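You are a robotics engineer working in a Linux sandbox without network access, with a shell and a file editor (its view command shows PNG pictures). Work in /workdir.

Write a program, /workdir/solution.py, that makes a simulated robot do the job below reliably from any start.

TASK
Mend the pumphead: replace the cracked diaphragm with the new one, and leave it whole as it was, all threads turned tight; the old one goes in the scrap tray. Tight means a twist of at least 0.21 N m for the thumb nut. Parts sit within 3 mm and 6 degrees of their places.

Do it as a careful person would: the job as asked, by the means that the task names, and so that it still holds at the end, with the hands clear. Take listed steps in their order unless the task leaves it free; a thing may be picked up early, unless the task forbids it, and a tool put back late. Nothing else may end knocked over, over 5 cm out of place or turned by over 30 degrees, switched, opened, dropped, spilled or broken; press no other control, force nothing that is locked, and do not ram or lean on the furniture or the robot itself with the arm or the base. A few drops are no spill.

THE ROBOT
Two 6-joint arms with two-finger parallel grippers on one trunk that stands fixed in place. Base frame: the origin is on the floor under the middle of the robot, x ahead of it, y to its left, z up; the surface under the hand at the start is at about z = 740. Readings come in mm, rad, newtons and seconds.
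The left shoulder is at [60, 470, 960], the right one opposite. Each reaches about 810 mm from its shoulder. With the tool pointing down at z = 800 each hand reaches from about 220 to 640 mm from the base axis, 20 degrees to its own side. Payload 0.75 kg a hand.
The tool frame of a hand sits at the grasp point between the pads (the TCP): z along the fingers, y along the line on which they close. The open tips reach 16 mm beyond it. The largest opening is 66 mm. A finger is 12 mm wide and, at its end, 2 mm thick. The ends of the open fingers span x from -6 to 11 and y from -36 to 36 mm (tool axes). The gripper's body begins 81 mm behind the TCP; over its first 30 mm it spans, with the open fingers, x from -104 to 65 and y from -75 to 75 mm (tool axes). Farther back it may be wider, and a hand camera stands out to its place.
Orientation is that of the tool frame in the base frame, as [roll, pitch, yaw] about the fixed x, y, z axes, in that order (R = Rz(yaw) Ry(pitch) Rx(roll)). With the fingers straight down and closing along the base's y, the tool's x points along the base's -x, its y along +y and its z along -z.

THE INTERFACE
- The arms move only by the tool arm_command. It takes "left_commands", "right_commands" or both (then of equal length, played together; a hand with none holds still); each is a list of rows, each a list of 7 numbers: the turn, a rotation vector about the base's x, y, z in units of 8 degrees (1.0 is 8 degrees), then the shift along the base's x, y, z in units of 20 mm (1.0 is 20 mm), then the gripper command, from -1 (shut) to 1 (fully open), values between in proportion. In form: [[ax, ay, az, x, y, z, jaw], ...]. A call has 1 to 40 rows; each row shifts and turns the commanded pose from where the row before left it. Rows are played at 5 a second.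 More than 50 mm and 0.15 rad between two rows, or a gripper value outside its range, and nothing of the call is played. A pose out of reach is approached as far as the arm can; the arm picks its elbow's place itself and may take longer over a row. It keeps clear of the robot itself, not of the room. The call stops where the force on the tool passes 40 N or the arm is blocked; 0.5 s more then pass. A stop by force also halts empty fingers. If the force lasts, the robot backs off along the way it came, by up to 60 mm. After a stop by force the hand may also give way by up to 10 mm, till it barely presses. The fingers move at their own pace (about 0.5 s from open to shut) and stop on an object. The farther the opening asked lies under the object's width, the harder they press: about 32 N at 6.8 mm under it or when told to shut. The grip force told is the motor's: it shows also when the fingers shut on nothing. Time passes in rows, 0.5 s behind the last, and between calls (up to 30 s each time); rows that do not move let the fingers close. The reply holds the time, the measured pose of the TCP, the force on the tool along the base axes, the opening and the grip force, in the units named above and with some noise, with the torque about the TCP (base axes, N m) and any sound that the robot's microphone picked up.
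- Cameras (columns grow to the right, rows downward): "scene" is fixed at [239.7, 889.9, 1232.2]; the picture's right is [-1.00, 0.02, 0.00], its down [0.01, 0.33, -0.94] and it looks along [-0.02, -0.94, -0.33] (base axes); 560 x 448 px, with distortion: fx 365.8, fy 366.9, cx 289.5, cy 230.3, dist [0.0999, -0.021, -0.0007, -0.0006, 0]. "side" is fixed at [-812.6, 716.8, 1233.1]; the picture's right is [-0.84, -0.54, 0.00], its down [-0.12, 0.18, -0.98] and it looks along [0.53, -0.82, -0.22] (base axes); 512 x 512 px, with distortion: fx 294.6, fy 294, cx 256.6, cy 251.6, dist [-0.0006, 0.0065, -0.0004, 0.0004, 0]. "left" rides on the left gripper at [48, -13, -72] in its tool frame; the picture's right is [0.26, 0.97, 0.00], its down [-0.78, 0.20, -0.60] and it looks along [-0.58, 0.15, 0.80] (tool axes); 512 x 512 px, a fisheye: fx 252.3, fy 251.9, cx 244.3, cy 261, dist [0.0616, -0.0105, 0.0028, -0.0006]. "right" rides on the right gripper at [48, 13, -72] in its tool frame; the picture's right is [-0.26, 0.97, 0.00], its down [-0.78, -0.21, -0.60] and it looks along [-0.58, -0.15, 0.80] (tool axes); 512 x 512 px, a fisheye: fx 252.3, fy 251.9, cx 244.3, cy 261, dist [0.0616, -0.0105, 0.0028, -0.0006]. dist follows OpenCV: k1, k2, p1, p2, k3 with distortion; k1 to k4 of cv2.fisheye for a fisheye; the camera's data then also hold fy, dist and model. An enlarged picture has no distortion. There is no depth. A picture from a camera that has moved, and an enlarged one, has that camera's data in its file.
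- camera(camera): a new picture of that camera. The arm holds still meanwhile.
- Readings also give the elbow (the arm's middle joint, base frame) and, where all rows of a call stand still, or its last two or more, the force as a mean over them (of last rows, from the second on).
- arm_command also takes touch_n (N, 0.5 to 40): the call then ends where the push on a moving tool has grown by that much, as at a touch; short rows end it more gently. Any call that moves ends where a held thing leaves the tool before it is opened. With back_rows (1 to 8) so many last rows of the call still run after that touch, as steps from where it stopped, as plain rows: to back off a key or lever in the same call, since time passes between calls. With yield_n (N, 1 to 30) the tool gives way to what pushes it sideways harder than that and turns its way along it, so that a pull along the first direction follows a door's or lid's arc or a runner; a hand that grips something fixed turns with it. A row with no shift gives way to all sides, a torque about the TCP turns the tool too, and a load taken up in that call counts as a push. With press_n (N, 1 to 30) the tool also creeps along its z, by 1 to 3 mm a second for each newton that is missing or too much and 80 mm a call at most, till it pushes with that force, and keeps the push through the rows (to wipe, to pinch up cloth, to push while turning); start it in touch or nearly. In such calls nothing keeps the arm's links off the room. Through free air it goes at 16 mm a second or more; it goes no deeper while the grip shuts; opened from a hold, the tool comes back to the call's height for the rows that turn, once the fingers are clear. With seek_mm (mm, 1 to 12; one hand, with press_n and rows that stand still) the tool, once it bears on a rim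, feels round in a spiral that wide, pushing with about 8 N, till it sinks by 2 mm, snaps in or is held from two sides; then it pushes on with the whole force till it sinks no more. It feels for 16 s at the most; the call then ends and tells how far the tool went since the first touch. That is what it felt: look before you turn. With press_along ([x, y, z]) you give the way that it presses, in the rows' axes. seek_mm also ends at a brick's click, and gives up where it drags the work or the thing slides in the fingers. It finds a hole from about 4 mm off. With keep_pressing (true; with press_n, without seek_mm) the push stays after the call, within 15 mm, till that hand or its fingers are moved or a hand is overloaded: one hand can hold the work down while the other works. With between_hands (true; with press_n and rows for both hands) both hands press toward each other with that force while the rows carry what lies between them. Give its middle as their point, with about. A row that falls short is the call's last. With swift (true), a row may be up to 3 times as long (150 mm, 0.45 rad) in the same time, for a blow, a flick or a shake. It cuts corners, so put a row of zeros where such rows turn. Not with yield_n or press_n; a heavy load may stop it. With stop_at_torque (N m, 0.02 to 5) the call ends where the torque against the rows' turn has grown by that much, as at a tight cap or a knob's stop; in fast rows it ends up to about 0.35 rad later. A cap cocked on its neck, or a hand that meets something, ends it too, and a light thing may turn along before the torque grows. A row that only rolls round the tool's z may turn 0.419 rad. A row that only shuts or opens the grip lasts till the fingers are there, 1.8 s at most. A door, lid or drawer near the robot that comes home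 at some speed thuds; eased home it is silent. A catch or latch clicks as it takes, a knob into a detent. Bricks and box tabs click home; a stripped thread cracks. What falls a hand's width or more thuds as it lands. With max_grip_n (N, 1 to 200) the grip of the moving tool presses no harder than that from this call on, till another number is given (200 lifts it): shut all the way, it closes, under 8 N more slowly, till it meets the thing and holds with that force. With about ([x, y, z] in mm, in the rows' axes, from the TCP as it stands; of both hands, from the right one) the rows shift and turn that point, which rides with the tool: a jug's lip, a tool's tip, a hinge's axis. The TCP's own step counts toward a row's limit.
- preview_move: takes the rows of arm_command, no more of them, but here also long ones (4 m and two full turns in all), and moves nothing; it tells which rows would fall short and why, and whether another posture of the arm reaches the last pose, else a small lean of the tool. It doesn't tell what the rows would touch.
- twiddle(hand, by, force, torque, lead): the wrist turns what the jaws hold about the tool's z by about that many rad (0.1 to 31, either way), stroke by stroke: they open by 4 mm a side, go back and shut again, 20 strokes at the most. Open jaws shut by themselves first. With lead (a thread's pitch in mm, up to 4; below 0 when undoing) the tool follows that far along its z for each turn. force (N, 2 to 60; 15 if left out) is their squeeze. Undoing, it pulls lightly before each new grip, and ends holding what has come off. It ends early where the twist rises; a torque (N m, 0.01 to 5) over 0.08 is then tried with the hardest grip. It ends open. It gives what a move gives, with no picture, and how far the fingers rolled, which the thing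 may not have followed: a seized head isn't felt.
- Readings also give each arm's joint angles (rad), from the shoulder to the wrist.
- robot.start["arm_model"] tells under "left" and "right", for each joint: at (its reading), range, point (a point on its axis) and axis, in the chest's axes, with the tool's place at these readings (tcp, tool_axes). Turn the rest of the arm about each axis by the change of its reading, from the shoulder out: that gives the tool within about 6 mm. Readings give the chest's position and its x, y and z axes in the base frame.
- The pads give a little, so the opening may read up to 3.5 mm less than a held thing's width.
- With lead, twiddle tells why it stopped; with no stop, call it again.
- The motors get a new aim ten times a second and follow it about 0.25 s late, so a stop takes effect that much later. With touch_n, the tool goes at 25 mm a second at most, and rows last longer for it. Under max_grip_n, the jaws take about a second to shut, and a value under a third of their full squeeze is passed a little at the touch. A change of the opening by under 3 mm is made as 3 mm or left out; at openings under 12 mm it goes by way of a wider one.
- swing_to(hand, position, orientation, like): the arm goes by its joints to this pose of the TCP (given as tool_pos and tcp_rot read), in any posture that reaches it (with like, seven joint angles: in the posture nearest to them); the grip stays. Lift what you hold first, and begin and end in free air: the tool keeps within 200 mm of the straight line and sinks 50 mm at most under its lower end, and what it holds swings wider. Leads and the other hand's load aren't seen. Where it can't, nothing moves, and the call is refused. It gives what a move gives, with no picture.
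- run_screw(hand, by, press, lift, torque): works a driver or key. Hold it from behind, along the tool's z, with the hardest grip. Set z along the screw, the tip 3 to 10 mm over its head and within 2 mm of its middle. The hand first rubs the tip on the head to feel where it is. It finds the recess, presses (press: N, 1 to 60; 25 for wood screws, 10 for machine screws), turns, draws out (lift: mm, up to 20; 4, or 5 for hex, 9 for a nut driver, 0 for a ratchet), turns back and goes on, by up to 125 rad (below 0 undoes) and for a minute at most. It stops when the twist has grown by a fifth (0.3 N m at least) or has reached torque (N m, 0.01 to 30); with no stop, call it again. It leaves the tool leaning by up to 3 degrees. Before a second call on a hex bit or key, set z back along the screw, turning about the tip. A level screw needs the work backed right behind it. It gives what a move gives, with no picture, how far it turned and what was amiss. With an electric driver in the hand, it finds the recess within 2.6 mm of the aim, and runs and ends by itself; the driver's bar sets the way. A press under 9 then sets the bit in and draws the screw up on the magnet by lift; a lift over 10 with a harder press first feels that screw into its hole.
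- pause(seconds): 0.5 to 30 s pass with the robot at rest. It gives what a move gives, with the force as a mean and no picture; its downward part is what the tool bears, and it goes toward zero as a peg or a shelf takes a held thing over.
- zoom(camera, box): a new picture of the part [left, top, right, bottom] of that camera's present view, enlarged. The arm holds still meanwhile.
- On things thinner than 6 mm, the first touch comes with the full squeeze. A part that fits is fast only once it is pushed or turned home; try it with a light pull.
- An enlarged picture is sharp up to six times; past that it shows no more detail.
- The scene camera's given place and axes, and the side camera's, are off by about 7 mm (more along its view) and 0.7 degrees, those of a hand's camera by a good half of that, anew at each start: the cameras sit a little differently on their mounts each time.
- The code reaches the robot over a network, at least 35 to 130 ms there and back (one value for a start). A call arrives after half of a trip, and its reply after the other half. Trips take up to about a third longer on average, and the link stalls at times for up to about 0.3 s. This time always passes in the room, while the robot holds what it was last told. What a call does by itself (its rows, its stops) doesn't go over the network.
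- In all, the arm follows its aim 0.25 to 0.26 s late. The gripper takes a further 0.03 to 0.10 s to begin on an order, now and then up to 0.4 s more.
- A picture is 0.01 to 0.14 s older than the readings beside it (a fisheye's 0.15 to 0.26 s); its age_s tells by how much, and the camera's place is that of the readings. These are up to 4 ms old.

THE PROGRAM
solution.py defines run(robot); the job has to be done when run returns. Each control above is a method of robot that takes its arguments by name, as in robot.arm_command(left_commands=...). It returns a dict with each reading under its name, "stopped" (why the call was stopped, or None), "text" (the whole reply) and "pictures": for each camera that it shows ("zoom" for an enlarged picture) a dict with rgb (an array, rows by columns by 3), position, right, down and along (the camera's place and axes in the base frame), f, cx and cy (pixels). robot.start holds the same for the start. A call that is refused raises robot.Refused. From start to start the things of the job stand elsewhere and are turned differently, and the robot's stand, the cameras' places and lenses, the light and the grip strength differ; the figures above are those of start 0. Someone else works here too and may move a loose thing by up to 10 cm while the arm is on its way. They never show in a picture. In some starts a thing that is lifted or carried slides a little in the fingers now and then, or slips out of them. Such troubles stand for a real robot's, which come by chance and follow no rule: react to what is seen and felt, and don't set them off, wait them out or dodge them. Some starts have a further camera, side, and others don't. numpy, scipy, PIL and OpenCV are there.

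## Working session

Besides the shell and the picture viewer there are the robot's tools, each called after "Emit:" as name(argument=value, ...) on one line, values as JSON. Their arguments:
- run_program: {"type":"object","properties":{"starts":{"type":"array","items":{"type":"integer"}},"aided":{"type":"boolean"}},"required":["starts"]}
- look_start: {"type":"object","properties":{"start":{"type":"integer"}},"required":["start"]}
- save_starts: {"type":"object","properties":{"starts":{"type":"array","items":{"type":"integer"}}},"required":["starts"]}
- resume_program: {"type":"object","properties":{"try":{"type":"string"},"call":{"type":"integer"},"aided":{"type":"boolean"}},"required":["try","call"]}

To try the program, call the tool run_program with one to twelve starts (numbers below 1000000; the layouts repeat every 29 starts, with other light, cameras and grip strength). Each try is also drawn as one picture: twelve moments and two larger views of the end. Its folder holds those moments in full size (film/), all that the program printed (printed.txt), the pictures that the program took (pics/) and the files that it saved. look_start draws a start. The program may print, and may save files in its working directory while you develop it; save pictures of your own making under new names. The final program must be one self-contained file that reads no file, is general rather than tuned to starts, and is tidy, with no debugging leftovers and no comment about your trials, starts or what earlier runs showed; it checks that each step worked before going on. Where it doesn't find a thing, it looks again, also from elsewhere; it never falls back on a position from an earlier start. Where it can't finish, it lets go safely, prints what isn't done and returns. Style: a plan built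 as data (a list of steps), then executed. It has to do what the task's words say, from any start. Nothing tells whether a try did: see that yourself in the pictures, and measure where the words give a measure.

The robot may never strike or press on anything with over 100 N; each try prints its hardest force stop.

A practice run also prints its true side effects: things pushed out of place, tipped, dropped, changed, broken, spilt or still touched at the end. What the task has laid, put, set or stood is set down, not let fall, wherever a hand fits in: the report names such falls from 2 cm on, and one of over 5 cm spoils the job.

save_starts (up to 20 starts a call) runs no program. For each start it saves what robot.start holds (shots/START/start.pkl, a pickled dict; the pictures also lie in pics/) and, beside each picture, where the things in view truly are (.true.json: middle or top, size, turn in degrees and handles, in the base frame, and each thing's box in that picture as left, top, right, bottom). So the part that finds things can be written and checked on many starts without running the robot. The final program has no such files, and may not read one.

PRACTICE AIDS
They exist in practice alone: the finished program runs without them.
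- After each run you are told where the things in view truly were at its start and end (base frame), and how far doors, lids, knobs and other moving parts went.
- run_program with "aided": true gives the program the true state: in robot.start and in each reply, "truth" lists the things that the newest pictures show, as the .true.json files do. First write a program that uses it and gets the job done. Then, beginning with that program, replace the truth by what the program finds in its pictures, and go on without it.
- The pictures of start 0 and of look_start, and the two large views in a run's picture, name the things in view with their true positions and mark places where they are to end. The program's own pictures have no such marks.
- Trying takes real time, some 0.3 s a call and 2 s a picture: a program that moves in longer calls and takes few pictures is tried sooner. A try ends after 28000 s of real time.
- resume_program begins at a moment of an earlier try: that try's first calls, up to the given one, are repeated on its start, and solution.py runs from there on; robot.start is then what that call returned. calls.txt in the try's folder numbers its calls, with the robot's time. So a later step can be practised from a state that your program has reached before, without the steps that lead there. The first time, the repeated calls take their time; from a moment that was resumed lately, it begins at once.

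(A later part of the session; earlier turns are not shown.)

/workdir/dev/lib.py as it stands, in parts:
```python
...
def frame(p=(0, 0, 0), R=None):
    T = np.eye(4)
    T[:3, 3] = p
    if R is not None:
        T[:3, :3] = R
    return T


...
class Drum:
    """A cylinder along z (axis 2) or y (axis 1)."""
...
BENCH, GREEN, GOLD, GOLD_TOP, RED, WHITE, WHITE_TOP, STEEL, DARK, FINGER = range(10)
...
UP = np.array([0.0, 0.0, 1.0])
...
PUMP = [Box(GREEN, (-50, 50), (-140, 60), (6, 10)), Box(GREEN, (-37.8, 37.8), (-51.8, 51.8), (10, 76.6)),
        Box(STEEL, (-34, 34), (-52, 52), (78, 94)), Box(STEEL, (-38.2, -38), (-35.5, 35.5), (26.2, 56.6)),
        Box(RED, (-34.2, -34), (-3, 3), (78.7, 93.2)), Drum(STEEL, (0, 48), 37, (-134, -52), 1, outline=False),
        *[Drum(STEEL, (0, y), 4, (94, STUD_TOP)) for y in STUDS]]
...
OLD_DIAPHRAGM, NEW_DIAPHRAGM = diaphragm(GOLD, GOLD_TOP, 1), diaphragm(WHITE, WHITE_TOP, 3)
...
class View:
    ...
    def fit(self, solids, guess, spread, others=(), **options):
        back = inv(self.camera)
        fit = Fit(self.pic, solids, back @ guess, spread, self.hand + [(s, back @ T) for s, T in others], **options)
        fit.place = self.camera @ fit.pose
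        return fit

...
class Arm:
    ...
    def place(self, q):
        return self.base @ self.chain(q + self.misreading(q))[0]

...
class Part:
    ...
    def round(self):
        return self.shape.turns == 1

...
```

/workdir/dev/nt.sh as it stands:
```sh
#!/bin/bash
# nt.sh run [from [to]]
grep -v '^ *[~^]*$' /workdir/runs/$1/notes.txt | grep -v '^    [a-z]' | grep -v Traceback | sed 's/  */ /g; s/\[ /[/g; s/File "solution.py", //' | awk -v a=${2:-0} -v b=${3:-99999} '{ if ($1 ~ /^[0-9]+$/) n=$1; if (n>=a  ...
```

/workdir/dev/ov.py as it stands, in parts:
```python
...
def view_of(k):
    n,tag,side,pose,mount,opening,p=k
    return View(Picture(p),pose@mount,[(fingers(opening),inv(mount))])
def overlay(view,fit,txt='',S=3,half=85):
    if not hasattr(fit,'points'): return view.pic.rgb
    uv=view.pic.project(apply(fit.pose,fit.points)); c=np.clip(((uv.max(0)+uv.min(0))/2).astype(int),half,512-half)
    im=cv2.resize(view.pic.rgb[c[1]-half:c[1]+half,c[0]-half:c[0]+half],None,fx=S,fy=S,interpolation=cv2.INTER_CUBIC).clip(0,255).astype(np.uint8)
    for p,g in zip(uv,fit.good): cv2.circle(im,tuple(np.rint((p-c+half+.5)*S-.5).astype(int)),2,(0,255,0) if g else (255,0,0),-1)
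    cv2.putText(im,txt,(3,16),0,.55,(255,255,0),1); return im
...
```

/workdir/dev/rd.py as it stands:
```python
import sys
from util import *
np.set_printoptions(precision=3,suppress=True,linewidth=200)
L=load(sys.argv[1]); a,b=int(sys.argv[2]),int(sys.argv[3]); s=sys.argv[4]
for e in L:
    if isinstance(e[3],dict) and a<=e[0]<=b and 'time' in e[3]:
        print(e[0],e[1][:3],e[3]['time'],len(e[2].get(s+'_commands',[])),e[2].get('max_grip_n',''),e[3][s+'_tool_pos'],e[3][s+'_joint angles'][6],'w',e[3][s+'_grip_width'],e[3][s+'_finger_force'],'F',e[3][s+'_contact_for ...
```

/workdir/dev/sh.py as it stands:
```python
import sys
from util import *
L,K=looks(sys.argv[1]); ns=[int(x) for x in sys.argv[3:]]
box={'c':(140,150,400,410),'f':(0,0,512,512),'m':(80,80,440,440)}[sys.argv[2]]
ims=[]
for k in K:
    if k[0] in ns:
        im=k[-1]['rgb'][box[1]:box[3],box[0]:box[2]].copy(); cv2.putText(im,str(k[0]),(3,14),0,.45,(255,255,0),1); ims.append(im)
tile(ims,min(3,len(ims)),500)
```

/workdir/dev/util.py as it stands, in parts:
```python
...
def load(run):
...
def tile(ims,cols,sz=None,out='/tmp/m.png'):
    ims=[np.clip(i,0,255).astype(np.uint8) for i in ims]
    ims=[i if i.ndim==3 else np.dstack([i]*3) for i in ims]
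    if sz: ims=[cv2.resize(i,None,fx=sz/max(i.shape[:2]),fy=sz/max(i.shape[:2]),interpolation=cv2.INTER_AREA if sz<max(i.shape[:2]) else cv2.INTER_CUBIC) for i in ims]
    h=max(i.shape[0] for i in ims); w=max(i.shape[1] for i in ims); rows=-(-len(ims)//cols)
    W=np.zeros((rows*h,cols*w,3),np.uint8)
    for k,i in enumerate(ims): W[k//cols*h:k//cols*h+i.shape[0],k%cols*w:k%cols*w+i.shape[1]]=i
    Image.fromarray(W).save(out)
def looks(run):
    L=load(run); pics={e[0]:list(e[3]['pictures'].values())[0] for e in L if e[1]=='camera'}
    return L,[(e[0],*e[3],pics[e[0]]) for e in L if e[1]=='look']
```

```bash
cd /workdir/dev; python3 rd.py 020_start17 474 483 right | cut -c1-170; python3 rd.py 020_start17 529 536 right | cut -c1-170;  W=150 ./nt.sh 020_start17 575 800 | grep -v '^ line' | sed 's/true.*//' 
```

```text
475 arm 779.5 5  [385.2, -33.3, 904.1] -0.606 w 55.8 33.8 F [-0.1, -0.3, 1.9] [-0.12, 0.09, 0.01]
476 arm 781.6 8  [384.2, -31.5, 895.2] -0.606 w 55.8 33.3 F [0.3, 0.9, -2.3] [0.03, -0.04, -0.01]
477 arm 782.8 3  [384.7, -31.0, 895.1] -0.606 w 55.8 33.1 F [1.4, 2.2, -2.3] [0.0, -0.05, 0.02]
478 pau 783.8 0  [384.7, -31.0, 895.2] -0.606 w 55.8 33.0 F [0.7, 1.4, -1.1] [0.0, -0.03, 0.01]
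480 arm 790.1 30  [385.1, -30.6, 887.9] -0.606 w 55.8 32.9 F [1.4, 3.0, 2.1] [0.07, 0.05, 0.01]
481 arm 794.7 20  [389.6, -30.0, 944.0] -0.611 w 55.8 33.2 F [2.9, 3.1, -1.3] [-0.07, 0.05, 0.03]
482 arm 796.4 6  [391.8, -29.2, 1015.8] -0.613 w 55.8 32.8 F [-1.5, -1.5, -3.9] [0.09, -0.09, -0.06]
483 swi 798.6 0  [330.0, -399.2, 1023.5] 0.0 w 55.8 33.2 F [5.3, 0.8, 0.9] [0.0, 0.14, 0.0]
530 arm 873.2 5  [384.1, -30.2, 908.1] -0.607 w 55.8 32.9 F [7.5, 9.9, -1.8] [-0.11, 0.12, 0.03]
531 arm 875.8 10  [384.1, -31.5, 894.1] -0.609 w 55.8 33.3 F [2.0, 3.4, -2.0] [-0.1, -0.02, 0.03]
532 arm 876.9 3  [383.6, -32.4, 890.9] -0.611 w 55.8 32.9 F [3.0, 2.9, -3.6] [-0.06, 0.05, 0.05]
533 pau 878.0 0  [383.6, -32.4, 891.1] -0.611 w 55.8 33.5 F [2.7, 2.5, -2.7] [0.08, -0.02, 0.04]
535 arm 884.3 28  [383.8, -32.0, 854.9] -0.614 w 55.8 32.6 F [-3.7, -3.7, -2.4] [-0.02, -0.03, -0.05]
536 pau 885.4 0  [383.8, -32.0, 855.0] -0.614 w 55.8 32.7 F [-3.5, -4.5, -2.1] [0.14, -0.1, 0.01]
575 sight head cover 0.91 120 [-0.75 -0.87 114.22] 0.22 
575 === STEP 9 screw on inlet nut 844 33
575 choose inlet nut 4.23 ('left', np.float64(6.273929367455621e-06), np.float64(-0.23929685118624128))
581 sight inlet nut 0.9 78 [-99.6 87.31 -1.52] 0.12 
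584 sight inlet nut 0.89 79 [-99.55 86.99 -1.47] 0.58 
594 held inlet nut 0.71 0.92 61 [0.15 0.53 1.08 1.01 0.07 -0. ] at [-99.54 86.26 19.86] 1.18 
598 held inlet nut 0.79 0.86 56 at [-0.13 39.8 144.53] 0.44 
602 held inlet nut 0.83 0.83 54 at [-0.25 39.04 137. ] 0.9 
602 stand [0. 0. 0.] [-0.36 0.04 5.1 ] [-0.56 0.39 -0.5 ] [-1.2, 0.0, -0.5]
604 turned 0.0 [-1.8, 1.7, -1.8]
606 held inlet nut 0.89 0.94 62 at [-0.24 39.02 136.1 ] 1.02 
609 sight inlet nut 0.93 62 [0.37 38.91 136.19] 1.09 
609 pull 4.21 0.09 [-5.9, 7.6, -6.9]
614 sight inlet nut 0.84 76 [0.05 38.95 136.32] 1.16 
618 ran 0.04 9.64 29.6 [0.39 38.98 159.25] [6.2, -9.1, 2.3]
622 sight inlet nut 0.84 76 [0.11 38.38 135.49] 1.19 
627 ran 0.05 5.8 28.9 [0.78 38.89 158.93] [3.6, -4.7, 1.5]
631 sight inlet nut 0.83 74 [0.28 38.09 134.88] 1.14 
637 ran 0.01 4.46 29.2 [0.98 38.58 157.16] [-0.1, 1.0, -0.7]
641 sight inlet nut 0.8 70 [0.3 38.31 133.63] 1.16 
644 ran 0.04 9.03 28.7 [0.99 38.57 157.87] [2.7, -5.5, 2.1]
648 sight inlet nut 0.83 72 [0.02 38.83 131.81] 1.29 
651 ran 0.05 7.66 29.1 [-0.8 39.79 155.38] [2.3, -2.2, 1.5]
655 sight inlet nut 0.88 80 [0.07 38.55 131.42] 1.42 
659 ran 0.11 14.14 29.1 [1.67 38.18 154.15] [1.0, -2.0, -0.9]
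663 sight inlet nut 0.79 65 [-0.34 39.43 130.06] 1.44 
667 tight 0.05 10.22 996.91 [3.7, -4.8, 0.6]
668 tight 0.17 23.35 995.04 [3.2, -5.2, 1.8]
669 tight 0.23 31.1 987.79 [5.6, -8.8, 4.6]
670 tight 0.3 36.24 977.94 [5.3, -8.2, 4.7]
671 tight 0.33 32.22 958.92 [4.9, -7.5, 3.2]
672 tight 0.37 42.73 954.43 [3.0, -5.4, 1.7]
676 sight inlet nut 0.84 75 [-0.15 39.08 129.77] 1.48 
676 === STEP 10 screw on outlet nut 1001 35
676 choose outlet nut 0.55 ('right', np.float64(8.2776426154535e-06), np.float64(0.2763383290290358))
682 sight outlet nut 0.9 78 [-118.52 -107.84 -1.67] 0.8 
685 sight outlet nut 0.87 77 [-118.89 -107.81 -1.11] 1.25 
698 held outlet nut 0.57 0.84 57 [-0.16 0.05 0.77 1.25 0.03 -0. ] at [-116.77 -106.94 19.2 ] 1.38 
702 held outlet nut 0.75 0.85 57 [0.12 0.36 0.56 1.32 0.07 0. ] at [2.05 -39.14 150.55] 2.74 
706 held outlet nut 0.08 0.77 50 [0.12 -1.78 -0.39 -2.47 -0.11 -0. ] at [0.7 -38.49 137.82] 0.65 
706 stand [0. 0. 0.] [-0.27 0.28 3.72] [0.08 -0.21 0.32] [0.0, 0.0, 1.4]
708 turned 0.06 [1.1, 2.7, -3.1]
710 held outlet nut 0.75 0.85 55 [-0.06 -0.54 -0.78 -1.1 0.03 0. ] at [0.16 -39.06 136.16] 0.36 
714 sight outlet nut 0.81 51 [0.16 -38.54 136.52] 0.75 
714 pull 2.75 0.36 [1.3, 2.3, -8.6]
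719 sight outlet nut 0.8 70 [0.92 -38.7 136.91] 0.72 
727 ran 0.05 4.5 29.8 [0.05 -38.51 157.98] [-1.5, -1.7, -1.4]
731 sight outlet nut 0.9 78 [0.69 -38.91 135.77] 1.03 
736 ran 0.04 6.63 29.4 [-0.05 -39.11 158.06] [-2.2, -2.7, 0.2]
740 sight outlet nut 0.87 75 [0.83 -38.71 134.35] 1.1 
745 ran 0.07 8.48 28.9 [0.07 -39.22 156.67] [1.7, 2.9, -0.3]
749 sight outlet nut 0.86 74 [0.9 -38.93 133.56] 1.18 
757 ran 0.02 6.46 29.8 [0.37 -38.82 155.17] [0.3, -1.3, 0.1]
761 sight outlet nut 0.87 73 [0.77 -38.59 132.17] 1.3 
764 ran 0.03 8.97 28.7 [0.47 -37.82 154.9 ] [2.7, 2.8, 0.0]
768 sight outlet nut 0.8 68 [0.82 -38.48 131.42] 1.34 
773 ran 0.09 10.46 29.8 [0.45 -37.81 153.68] [0.4, 1.7, 0.9]
777 sight outlet nut 0.69 63 [0.62 -39.64 130.3 ] 1.4 
782 tight 0.15 10.56 1000.82 [4.2, 5.2, 2.5]
783 tight 0.21 22.93 998.18 [-0.8, -0.2, 0.6]
784 tight 0.3 29.63 989.89 [-0.9, -2.1, 0.4]
785 tight 0.24 21.81 967.07 [-2.0, -3.1, 0.3]
786 tight 0.32 32.13 962.4 [-3.0, -4.2, 0.9]
787 tight 0.34 31.25 946.52 [3.4, 4.0, -0.2]
791 sight outlet nut 0.78 69 [0.58 -39.39 130.09] 1.3 
791 === STEP 11 take away hands 1192 37
793 === END 1195 37
```

```bash
cd /workdir/dev; cat ov.py util.py; python3 sh.py 020_start17 m 347 350 362 388 391 446
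```

```text
from util import *
from lib import *
def view_of(k):
    n,tag,side,pose,mount,opening,p=k
    return View(Picture(p),pose@mount,[(fingers(opening),inv(mount))])
def overlay(view,fit,txt='',S=3,half=85):
    if not hasattr(fit,'points'): return view.pic.rgb
    uv=view.pic.project(apply(fit.pose,fit.points)); c=np.clip(((uv.max(0)+uv.min(0))/2).astype(int),half,512-half)
    im=cv2.resize(view.pic.rgb[c[1]-half:c[1]+half,c[0]-half:c[0]+half],None,fx=S,fy=S,interpolation=cv2.INTER_CUBIC).clip(0,255).astype(np.uint8)
    for p,g in zip(uv,fit.good): cv2.circle(im,tuple(np.rint((p-c+half+.5)*S-.5).astype(int)),2,(0,255,0) if g else (255,0,0),-1)
    cv2.putText(im,txt,(3,16),0,.55,(255,255,0),1); return im
def truth_at(L,n,name):
    return [(np.array(t['centre']),t['yaw'],t['tilt']) for e in L if e[0]==n and e[1]=='camera' for t in e[3]['truth'] if name in t['name'] and 'centre' in t]
import pickle,cv2,numpy as np,glob
from PIL import Image
def load(run):
    run=sorted(glob.glob(f'/workdir/runs/{run}'))[-1]
    f=open(glob.glob(run+'/**/log.pkl',recursive=True)[0],'rb'); L=[]
    while True:
        try: e=pickle.load(f)
        except Exception: break
        if isinstance(e[3],dict):
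            for p in e[3].get('pictures',{}).values(): p['rgb']=cv2.imdecode(p.pop('png'),1)
        L.append(e)
    return L
def tile(ims,cols,sz=None,out='/tmp/m.png'):
    ims=[np.clip(i,0,255).astype(np.uint8) for i in ims]
    ims=[i if i.ndim==3 else np.dstack([i]*3) for i in ims]
    if sz: ims=[cv2.resize(i,None,fx=sz/max(i.shape[:2]),fy=sz/max(i.shape[:2]),interpolation=cv2.INTER_AREA if sz<max(i.shape[:2]) else cv2.INTER_CUBIC) for i in ims]
    h=max(i.shape[0] for i in ims); w=max(i.shape[1] for i in ims); rows=-(-len(ims)//cols)
    W=np.zeros((rows*h,cols*w,3),np.uint8)
    for k,i in enumerate(ims): W[k//cols*h:k//cols*h+i.shape[0],k%cols*w:k%cols*w+i.shape[1]]=i
    Image.fromarray(W).save(out)
def looks(run):
    L=load(run); pics={e[0]:list(e[3]['pictures'].values())[0] for e in L if e[1]=='camera'}
    return L,[(e[0],*e[3],pics[e[0]]) for e in L if e[1]=='look']
```

View /tmp/m.png

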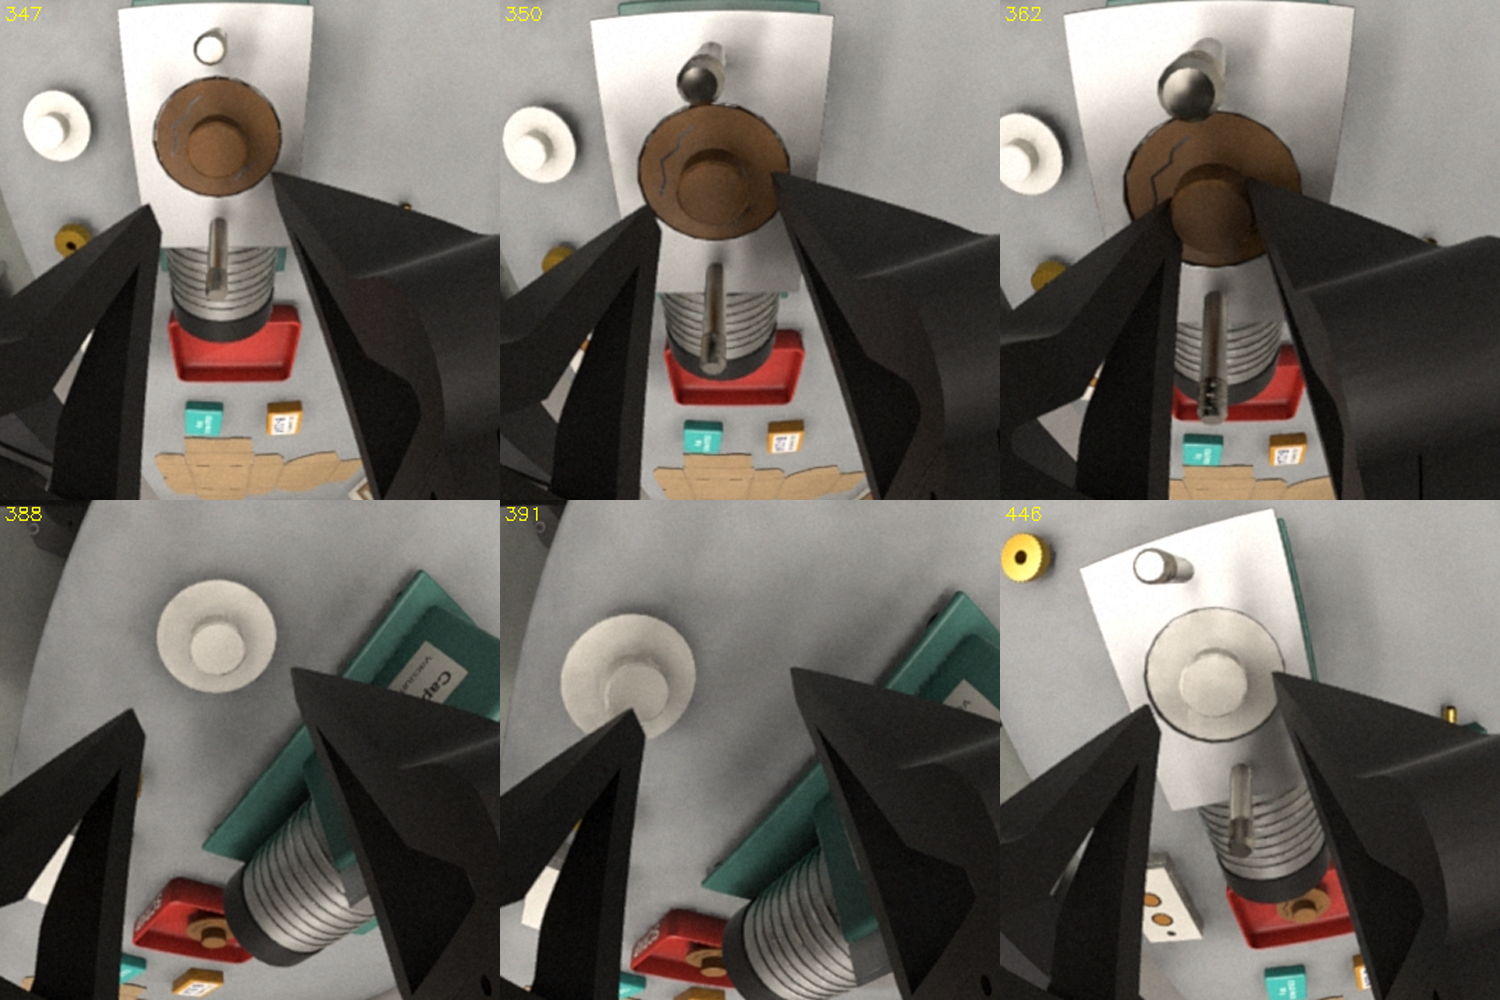

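```bash
cd /workdir/dev; cat > /tmp/a.py <<'E'
import sys
sys.path.insert(0,'/workdir/dev')
from util import *
L=load('020_start17')
last=None
for e in L:
    if isinstance(e[3],dict) and e[3].get('truth') and (e[0]>595 or 57<e[0]<110):
        v=[(t['centre'][1:],t['yaw']) for t in e[3]['truth'] if 'nut' in t['name'] and t['centre'][2]>860]
        if v!=last: print(e[0],e[1][:3],v)
        last=v
print([t for t in L[-1][3]['truth']] if isinstance(L[-1][3],dict) and L[-1][3].get('truth') else '')
for e in L[::-1]:
    if isinstance(e[3],dict) and e[3].get('truth'):
        print([t for t in e[3]['truth'] if 'nut' in t['name']]); break
E
python3 /tmp/a.py | cut -c1-600; cat e7.py e8.py mke.sh
```

```text
58 arm [([9.0, 878.0], -90.0), ([-69.0, 878.0], -90.0)]
73 arm [([9.0, 878.0], -90.0), ([-69.0, 880.0], -131.0)]
74 arm [([9.0, 878.0], -90.0), ([-69.0, 880.0], -130.0)]
78 arm [([9.0, 878.0], -90.0), ([-69.0, 880.0], -131.0)]
79 arm [([9.0, 878.0], -90.0), ([-69.0, 881.0], -170.0)]
80 arm [([9.0, 878.0], -90.0), ([-69.0, 881.0], -169.0)]
87 arm [([9.0, 878.0], -90.0), ([-69.0, 881.0], -170.0)]
88 arm [([9.0, 878.0], -90.0), ([-69.0, 882.0], 150.0)]
94 arm [([9.0, 878.0], -90.0), ([-69.0, 883.0], 109.0)]
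100 arm [([9.0, 878.0], -90.0), ([-69.0, 884.0], 69.0)]
103 arm [([9.0, 878.0], -90.0), ([-69.0, 884.0], 70.0)]
104 arm [([9.0, 878.0], -90.0), ([-69.0, 884.0], 72.0)]
107 arm [([9.0, 878.0], -90.0), ([-69.0, 884.0], 75.0)]
596 arm [([10.0, 893.0], -8.0)]
599 arm [([9.0, 892.0], -8.0)]
600 arm [([9.0, 886.0], -7.0)]
604 arm [([9.0, 885.0], 33.0)]
607 arm [([9.0, 885.0], 40.0)]
618 arm [([9.0, 884.0], 81.0)]
627 arm [([9.0, 883.0], 132.0)]
637 arm [([9.0, 882.0], 168.0)]
644 arm [([9.0, 881.0], -137.0)]
651 arm [([9.0, 879.0], -80.0)]
659 arm [([9.0, 878.0], -14.0)]
671 arm [([9.0, 878.0], -15.0)]
699 arm [([9.0, 878.0], -15.0), ([-67.0, 911.0], -25.0)]
700 arm [([9.0, 878.0], -15.0), ([-70.0, 898.0], -25.0)]
702 cam [([9.0, 878.0], -15.0), ([-69.0, 898.0], -25.0)]
703 arm [([9.0, 878.0], -15.0), ([-68.0, 889.0], -25.0)]
704 arm [([9.0, 878.0], -15.0), ([-69.0, 886.0], -7.0)]
708 arm [([9.0, 878.0], -15.0), ([-69.0, 885.0], 32.0)]
709 pau [([9.0, 878.0], -15.0), ([-69.0, 885.0], 31.0)]
711 arm [([9.0, 878.0], -15.0), ([-69.0, 885.0], 30.0)]
712 arm [([9.0, 878.0], -15.0), ([-69.0, 885.0], 29.0)]
715 arm [([9.0, 878.0], -15.0), ([-69.0, 885.0], 28.0)]
726 arm [([9.0, 878.0], -15.0), ([-69.0, 885.0], 29.0)]
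727 arm [([9.0, 878.0], -15.0), ([-69.0, 884.0], 69.0)]
735 arm [([9.0, 878.0], -15.0), ([-69.0, 884.0], 70.0)]
736 arm [([9.0, 878.0], -15.0), ([-69.0, 883.0], 112.0)]
745 arm [([9.0, 878.0], -15.0), ([-69.0, 881.0], 150.0)]
756 arm [([9.0, 878.0], -15.0), ([-69.0, 882.0], 150.0)]
757 arm [([9.0, 878.0], -15.0), ([-69.0, 880.0], -170.0)]
764 arm [([9.0, 878.0], -15.0), ([-69.0, 879.0], -121.0)]
773 arm [([9.0, 878.0], -15.0), ([-69.0, 878.0], -11.0)]
784 arm [([9.0, 878.0], -15.0), ([-69.0, 878.0], -12.0)]
785 arm [([9.0, 878.0], -15.0), ([-69.0, 878.0], -13.0)]
787 arm [([9.0, 878.0], -15.0), ([-69.0, 878.0], -14.0)]
[{'name': 'new diaphragm', 'centre': [383.0, -29.0, 833.0], 'size': [48.0, 48.0, 25.0], 'yaw': 130.0, 'tilt': 0, 'foot_top_z': [821.0, 846.0]}, {'name': 'valve plate', 'centre': [382.0, -30.0, 844.0], 'size': [104.0, 56.0, 20.0], 'yaw': -90.0, 'tilt': 0, 'foot_top_z': [834.0, 854.0]}, {'name': 'head cover', 'centre': [382.0, -31.0, 862.0], 'size': [144.0, 56.0, 16.0], 'yaw': -90.0, 'tilt': 0, 'foot_top_z': [854.0, 870.0]}, {'name': 'thumb nut', 'centre': [382.0, 9.0, 878.0], 'size': [30.0, 30.0, 17.0], 'yaw': -15.0, 'tilt': 0, 'foot_top_z': [870.0, 887.0]}, {'name': 'thumb nut', 'centre': [382
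[{'name': 'thumb nut', 'centre': [382.0, 9.0, 878.0], 'size': [30.0, 30.0, 17.0], 'yaw': -15.0, 'tilt': 0, 'foot_top_z': [870.0, 887.0]}, {'name': 'thumb nut', 'centre': [382.0, -69.0, 878.0], 'size': [30.0, 30.0, 17.0], 'yaw': -14.0, 'tilt': 0, 'foot_top_z': [870.0, 887.0]}]
import re
def run(robot):
    robot=Log(robot); A=Arm(robot,'right'); B=Arm(robot,'left'); B.go_home(); A.go_home()
    def probe(tag):
        out=[]
        for rep in range(2):
            turn=-A.aim[:3,2]*(3.4-A.unchain(A.aim)[5])
            t=robot.r.preview_move(right_commands=[[*(turn/2/np.radians(8)),0,0,0,1]]*2)['text']
            if tag=='start' and rep==0: note(t)
            out.append(re.findall(r'and ([0-9.]+) rad',t)[-1:])
            W=A.aim[:3,3]-A.hand_length*A.aim[:3,2]-A.pivots[1]; u=unit(W*[1,1,0]); goal=u*np.sqrt(603**2-100**2)+UP*100; v=unit(goal)
            t=robot.r.preview_move(right_commands=[[0,0,0,*((goal-W)/20),1]]+[[0,0,0,*(v*.3/20),1]]*39)['text']
            if tag=='start' and rep==0: note(t)
            out.append(t[:90])
        note(tag,out)
    probe('start')
    for k in range(4): A.play(np.zeros((3,6))); probe('zero')
    A.play(np.zeros((40,6))); probe('zero40')
    A.play(np.tile([0,0,.004,.004,0,0],(40,1))); A.aim=frame(A.aim[:3,3]+[3.2,0,0],rot(UP*np.radians(8)*.16)@A.aim[:3,:3]); probe('tiny40')
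    for k in range(5):
        A.move(A.upright(np.array([400,-100,220]),1.5),A.upright(np.array([330,-400,290]),0)); probe('long')
    A.go_home(); probe('swing')
def run(robot):
    robot=Log(robot); A=Arm(robot,'right'); B=Arm(robot,'left'); B.go_home(); A.go_home()
    T=A.upright(np.array([400,-60,230])); q=A.joints_for(T); sag,play=A.softness(q); d=np.array([1,1,-1,1,1,1])
    def probe(tag,amp=4e-3):
        hi=q-sag+d*play; lo=q-sag-d*(play+amp*np.array([1,2,3,1,2,1]))
        A.send([lo,lo,hi,hi,hi]); P=A.pose
        note(tag,np.round((A.q-q)*1e3,1),np.round(T[:3,:3].T@(P-T)[:3,3],1))
    A.move(T)
    for rep in range(3):
        for k in range(10): probe('small')
        A.move(A.upright(np.array([330,-300,200])),T); note('long')
    for k in range(6): robot.pause(seconds=8); probe('pause')
    for k in range(6): A.move(A.upright(np.array([330,-300,200])),T); probe('long')
    for k in range(8): A.play(np.zeros((3,6))); note('zero',np.round((A.q-q)*1e3,1))
#!/bin/bash
cd /workdir/dev; cat log.py head.py vis.py things.py arm.py job.py $1 > ../solution.py
```

```bash
cd /workdir/dev; cat > t33.py <<'E'
from ov import *
import pickle
ims=[]
for run in ('020_start17','020_start8','020_start13'):
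    L,K=looks(run); st=pickle.load(open(f'/workdir/runs/{run}/state5.pkl','rb'))
    ns=[int(l.split()[0]) for l in open(f'/workdir/runs/{run}/notes.txt') if ' sight cracked' in l and ' 93]' in l]
    for k in K:
        if k[0] in ns:
            v=view_of(k); out=[]
            for r in (None,24,24.5,25.05):
                S=OLD_DIAPHRAGM.solids if r is None else [Drum(GOLD, (0, 0), r, (13, 13.1)), *OLD_DIAPHRAGM.solids[1:]]
                f=v.fit(S,frame(UP*81),(5,5,1.5,.7,.7,3),[(PUMP,np.eye(4))],reaches=(14,10,6,4,2.5,2))
                out.append(f"{f.place[:3,3].round(1)} {f.share:.2f} {(np.abs(f.miss[f.owner==0])<1).mean():.2f} {f.good[f.owner>0].mean():.2f}")
                if r==24.5 and len(ims)<9: ims.append(overlay(v,f,str(k[0]),half=80))
            print(k[0],' | '.join(out))
tile(ims,3)
E
python3 t33.py
```

```text
347 [ 0.1  1.2 82.5] 0.56 0.44 0.70 | [ 0.1  1.3 82.5] 0.55 0.42 0.70 | [ 0.3  0.9 82.6] 0.70 0.66 0.74 | [-0.1  0.3 81.5] 0.74 0.72 0.76
350 [ 0.4  0.4 82.6] 0.46 0.48 0.44 | [ 0.2  1.6 82. ] 0.38 0.37 0.38 | [-0.   1.2 83.3] 0.66 0.84 0.48 | [-0.2  0.4 81.4] 0.59 0.86 0.35
362 [ 0.3  2.2 81.3] 0.32 0.18 0.53 | [ 0.3  2.1 81.1] 0.34 nan 0.34 | [ 0.4  1.1 82.2] 0.49 0.62 0.37 | [-0.1  0.7 81.9] 0.50 0.82 0.20
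360 [-0.5  0.6 81.9] 0.61 0.36 0.88 | [-0.5  0.6 81.9] 0.61 0.37 0.88 | [-0.3  0.2 82.1] 0.81 0.80 0.82 | [-0.3  0.1 81.5] 0.76 0.71 0.82
363 [-0.4  0.8 82. ] 0.29 0.16 0.41 | [-0.3  1.3 82.7] 0.45 0.40 0.50 | [-0.5  0.5 82.5] 0.54 0.67 0.41 | [-0.7  0.3 81.5] 0.61 0.73 0.48
396 [-0.6 -0.5 80.9] 0.55 0.43 0.69 | [-0.6 -0.5 81. ] 0.56 0.43 0.70 | [-0.7  0.1 81.5] 0.73 0.87 0.57 | [-0.4 -0.2 81.2] 0.59 0.58 0.65
399 [-0.4 -0.7 81.3] 0.42 0.35 0.50 | [-0.4 -0.7 81.3] 0.43 0.37 0.50 | [-0.9 -0.4 81.5] 0.61 0.75 0.46 | [-1.5 -0.5 81.3] 0.42 nan 0.42
331 [ 0.1  0.5 82. ] 0.65 0.45 0.87 | [ 0.1  0.5 82. ] 0.64 0.43 0.87 | [ 0.1 -0.1 81.9] 0.81 0.80 0.81 | [-0.1  0.1 81.7] 0.66 0.52 0.81
334 [ 0.7  0.9 82. ] 0.47 0.41 0.52 | [ 0.7  0.9 82.1] 0.48 0.44 0.52 | [ 0.3  0.1 82.3] 0.55 0.79 0.29 | [ 0.  -0.2 81.1] 0.59 0.79 0.54
364 [ 0.8 -0.6 81.3] 0.69 0.62 0.78 | [ 0.9 -0.6 81.4] 0.69 0.65 0.74 | [ 0.7 -0.5 81.4] 0.63 0.54 0.81 | [ 0.5 -0.8 81.4] 0.59 0.57 0.60/workdir/dev/t33.py:13: RuntimeWarning: Mean of empty slice.
  out.append(f"{f.place[:3,3].round(1)} {f.share:.2f} {(np.abs(f.miss[f.owner==0])<1).mean():.2f} {f.good[f.owner>0].mean():.2f}")
numpy/_core/_methods.py:144: RuntimeWarning: invalid value encountered in scalar divide
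  ret = ret.dtype.type(ret / rcount)
```

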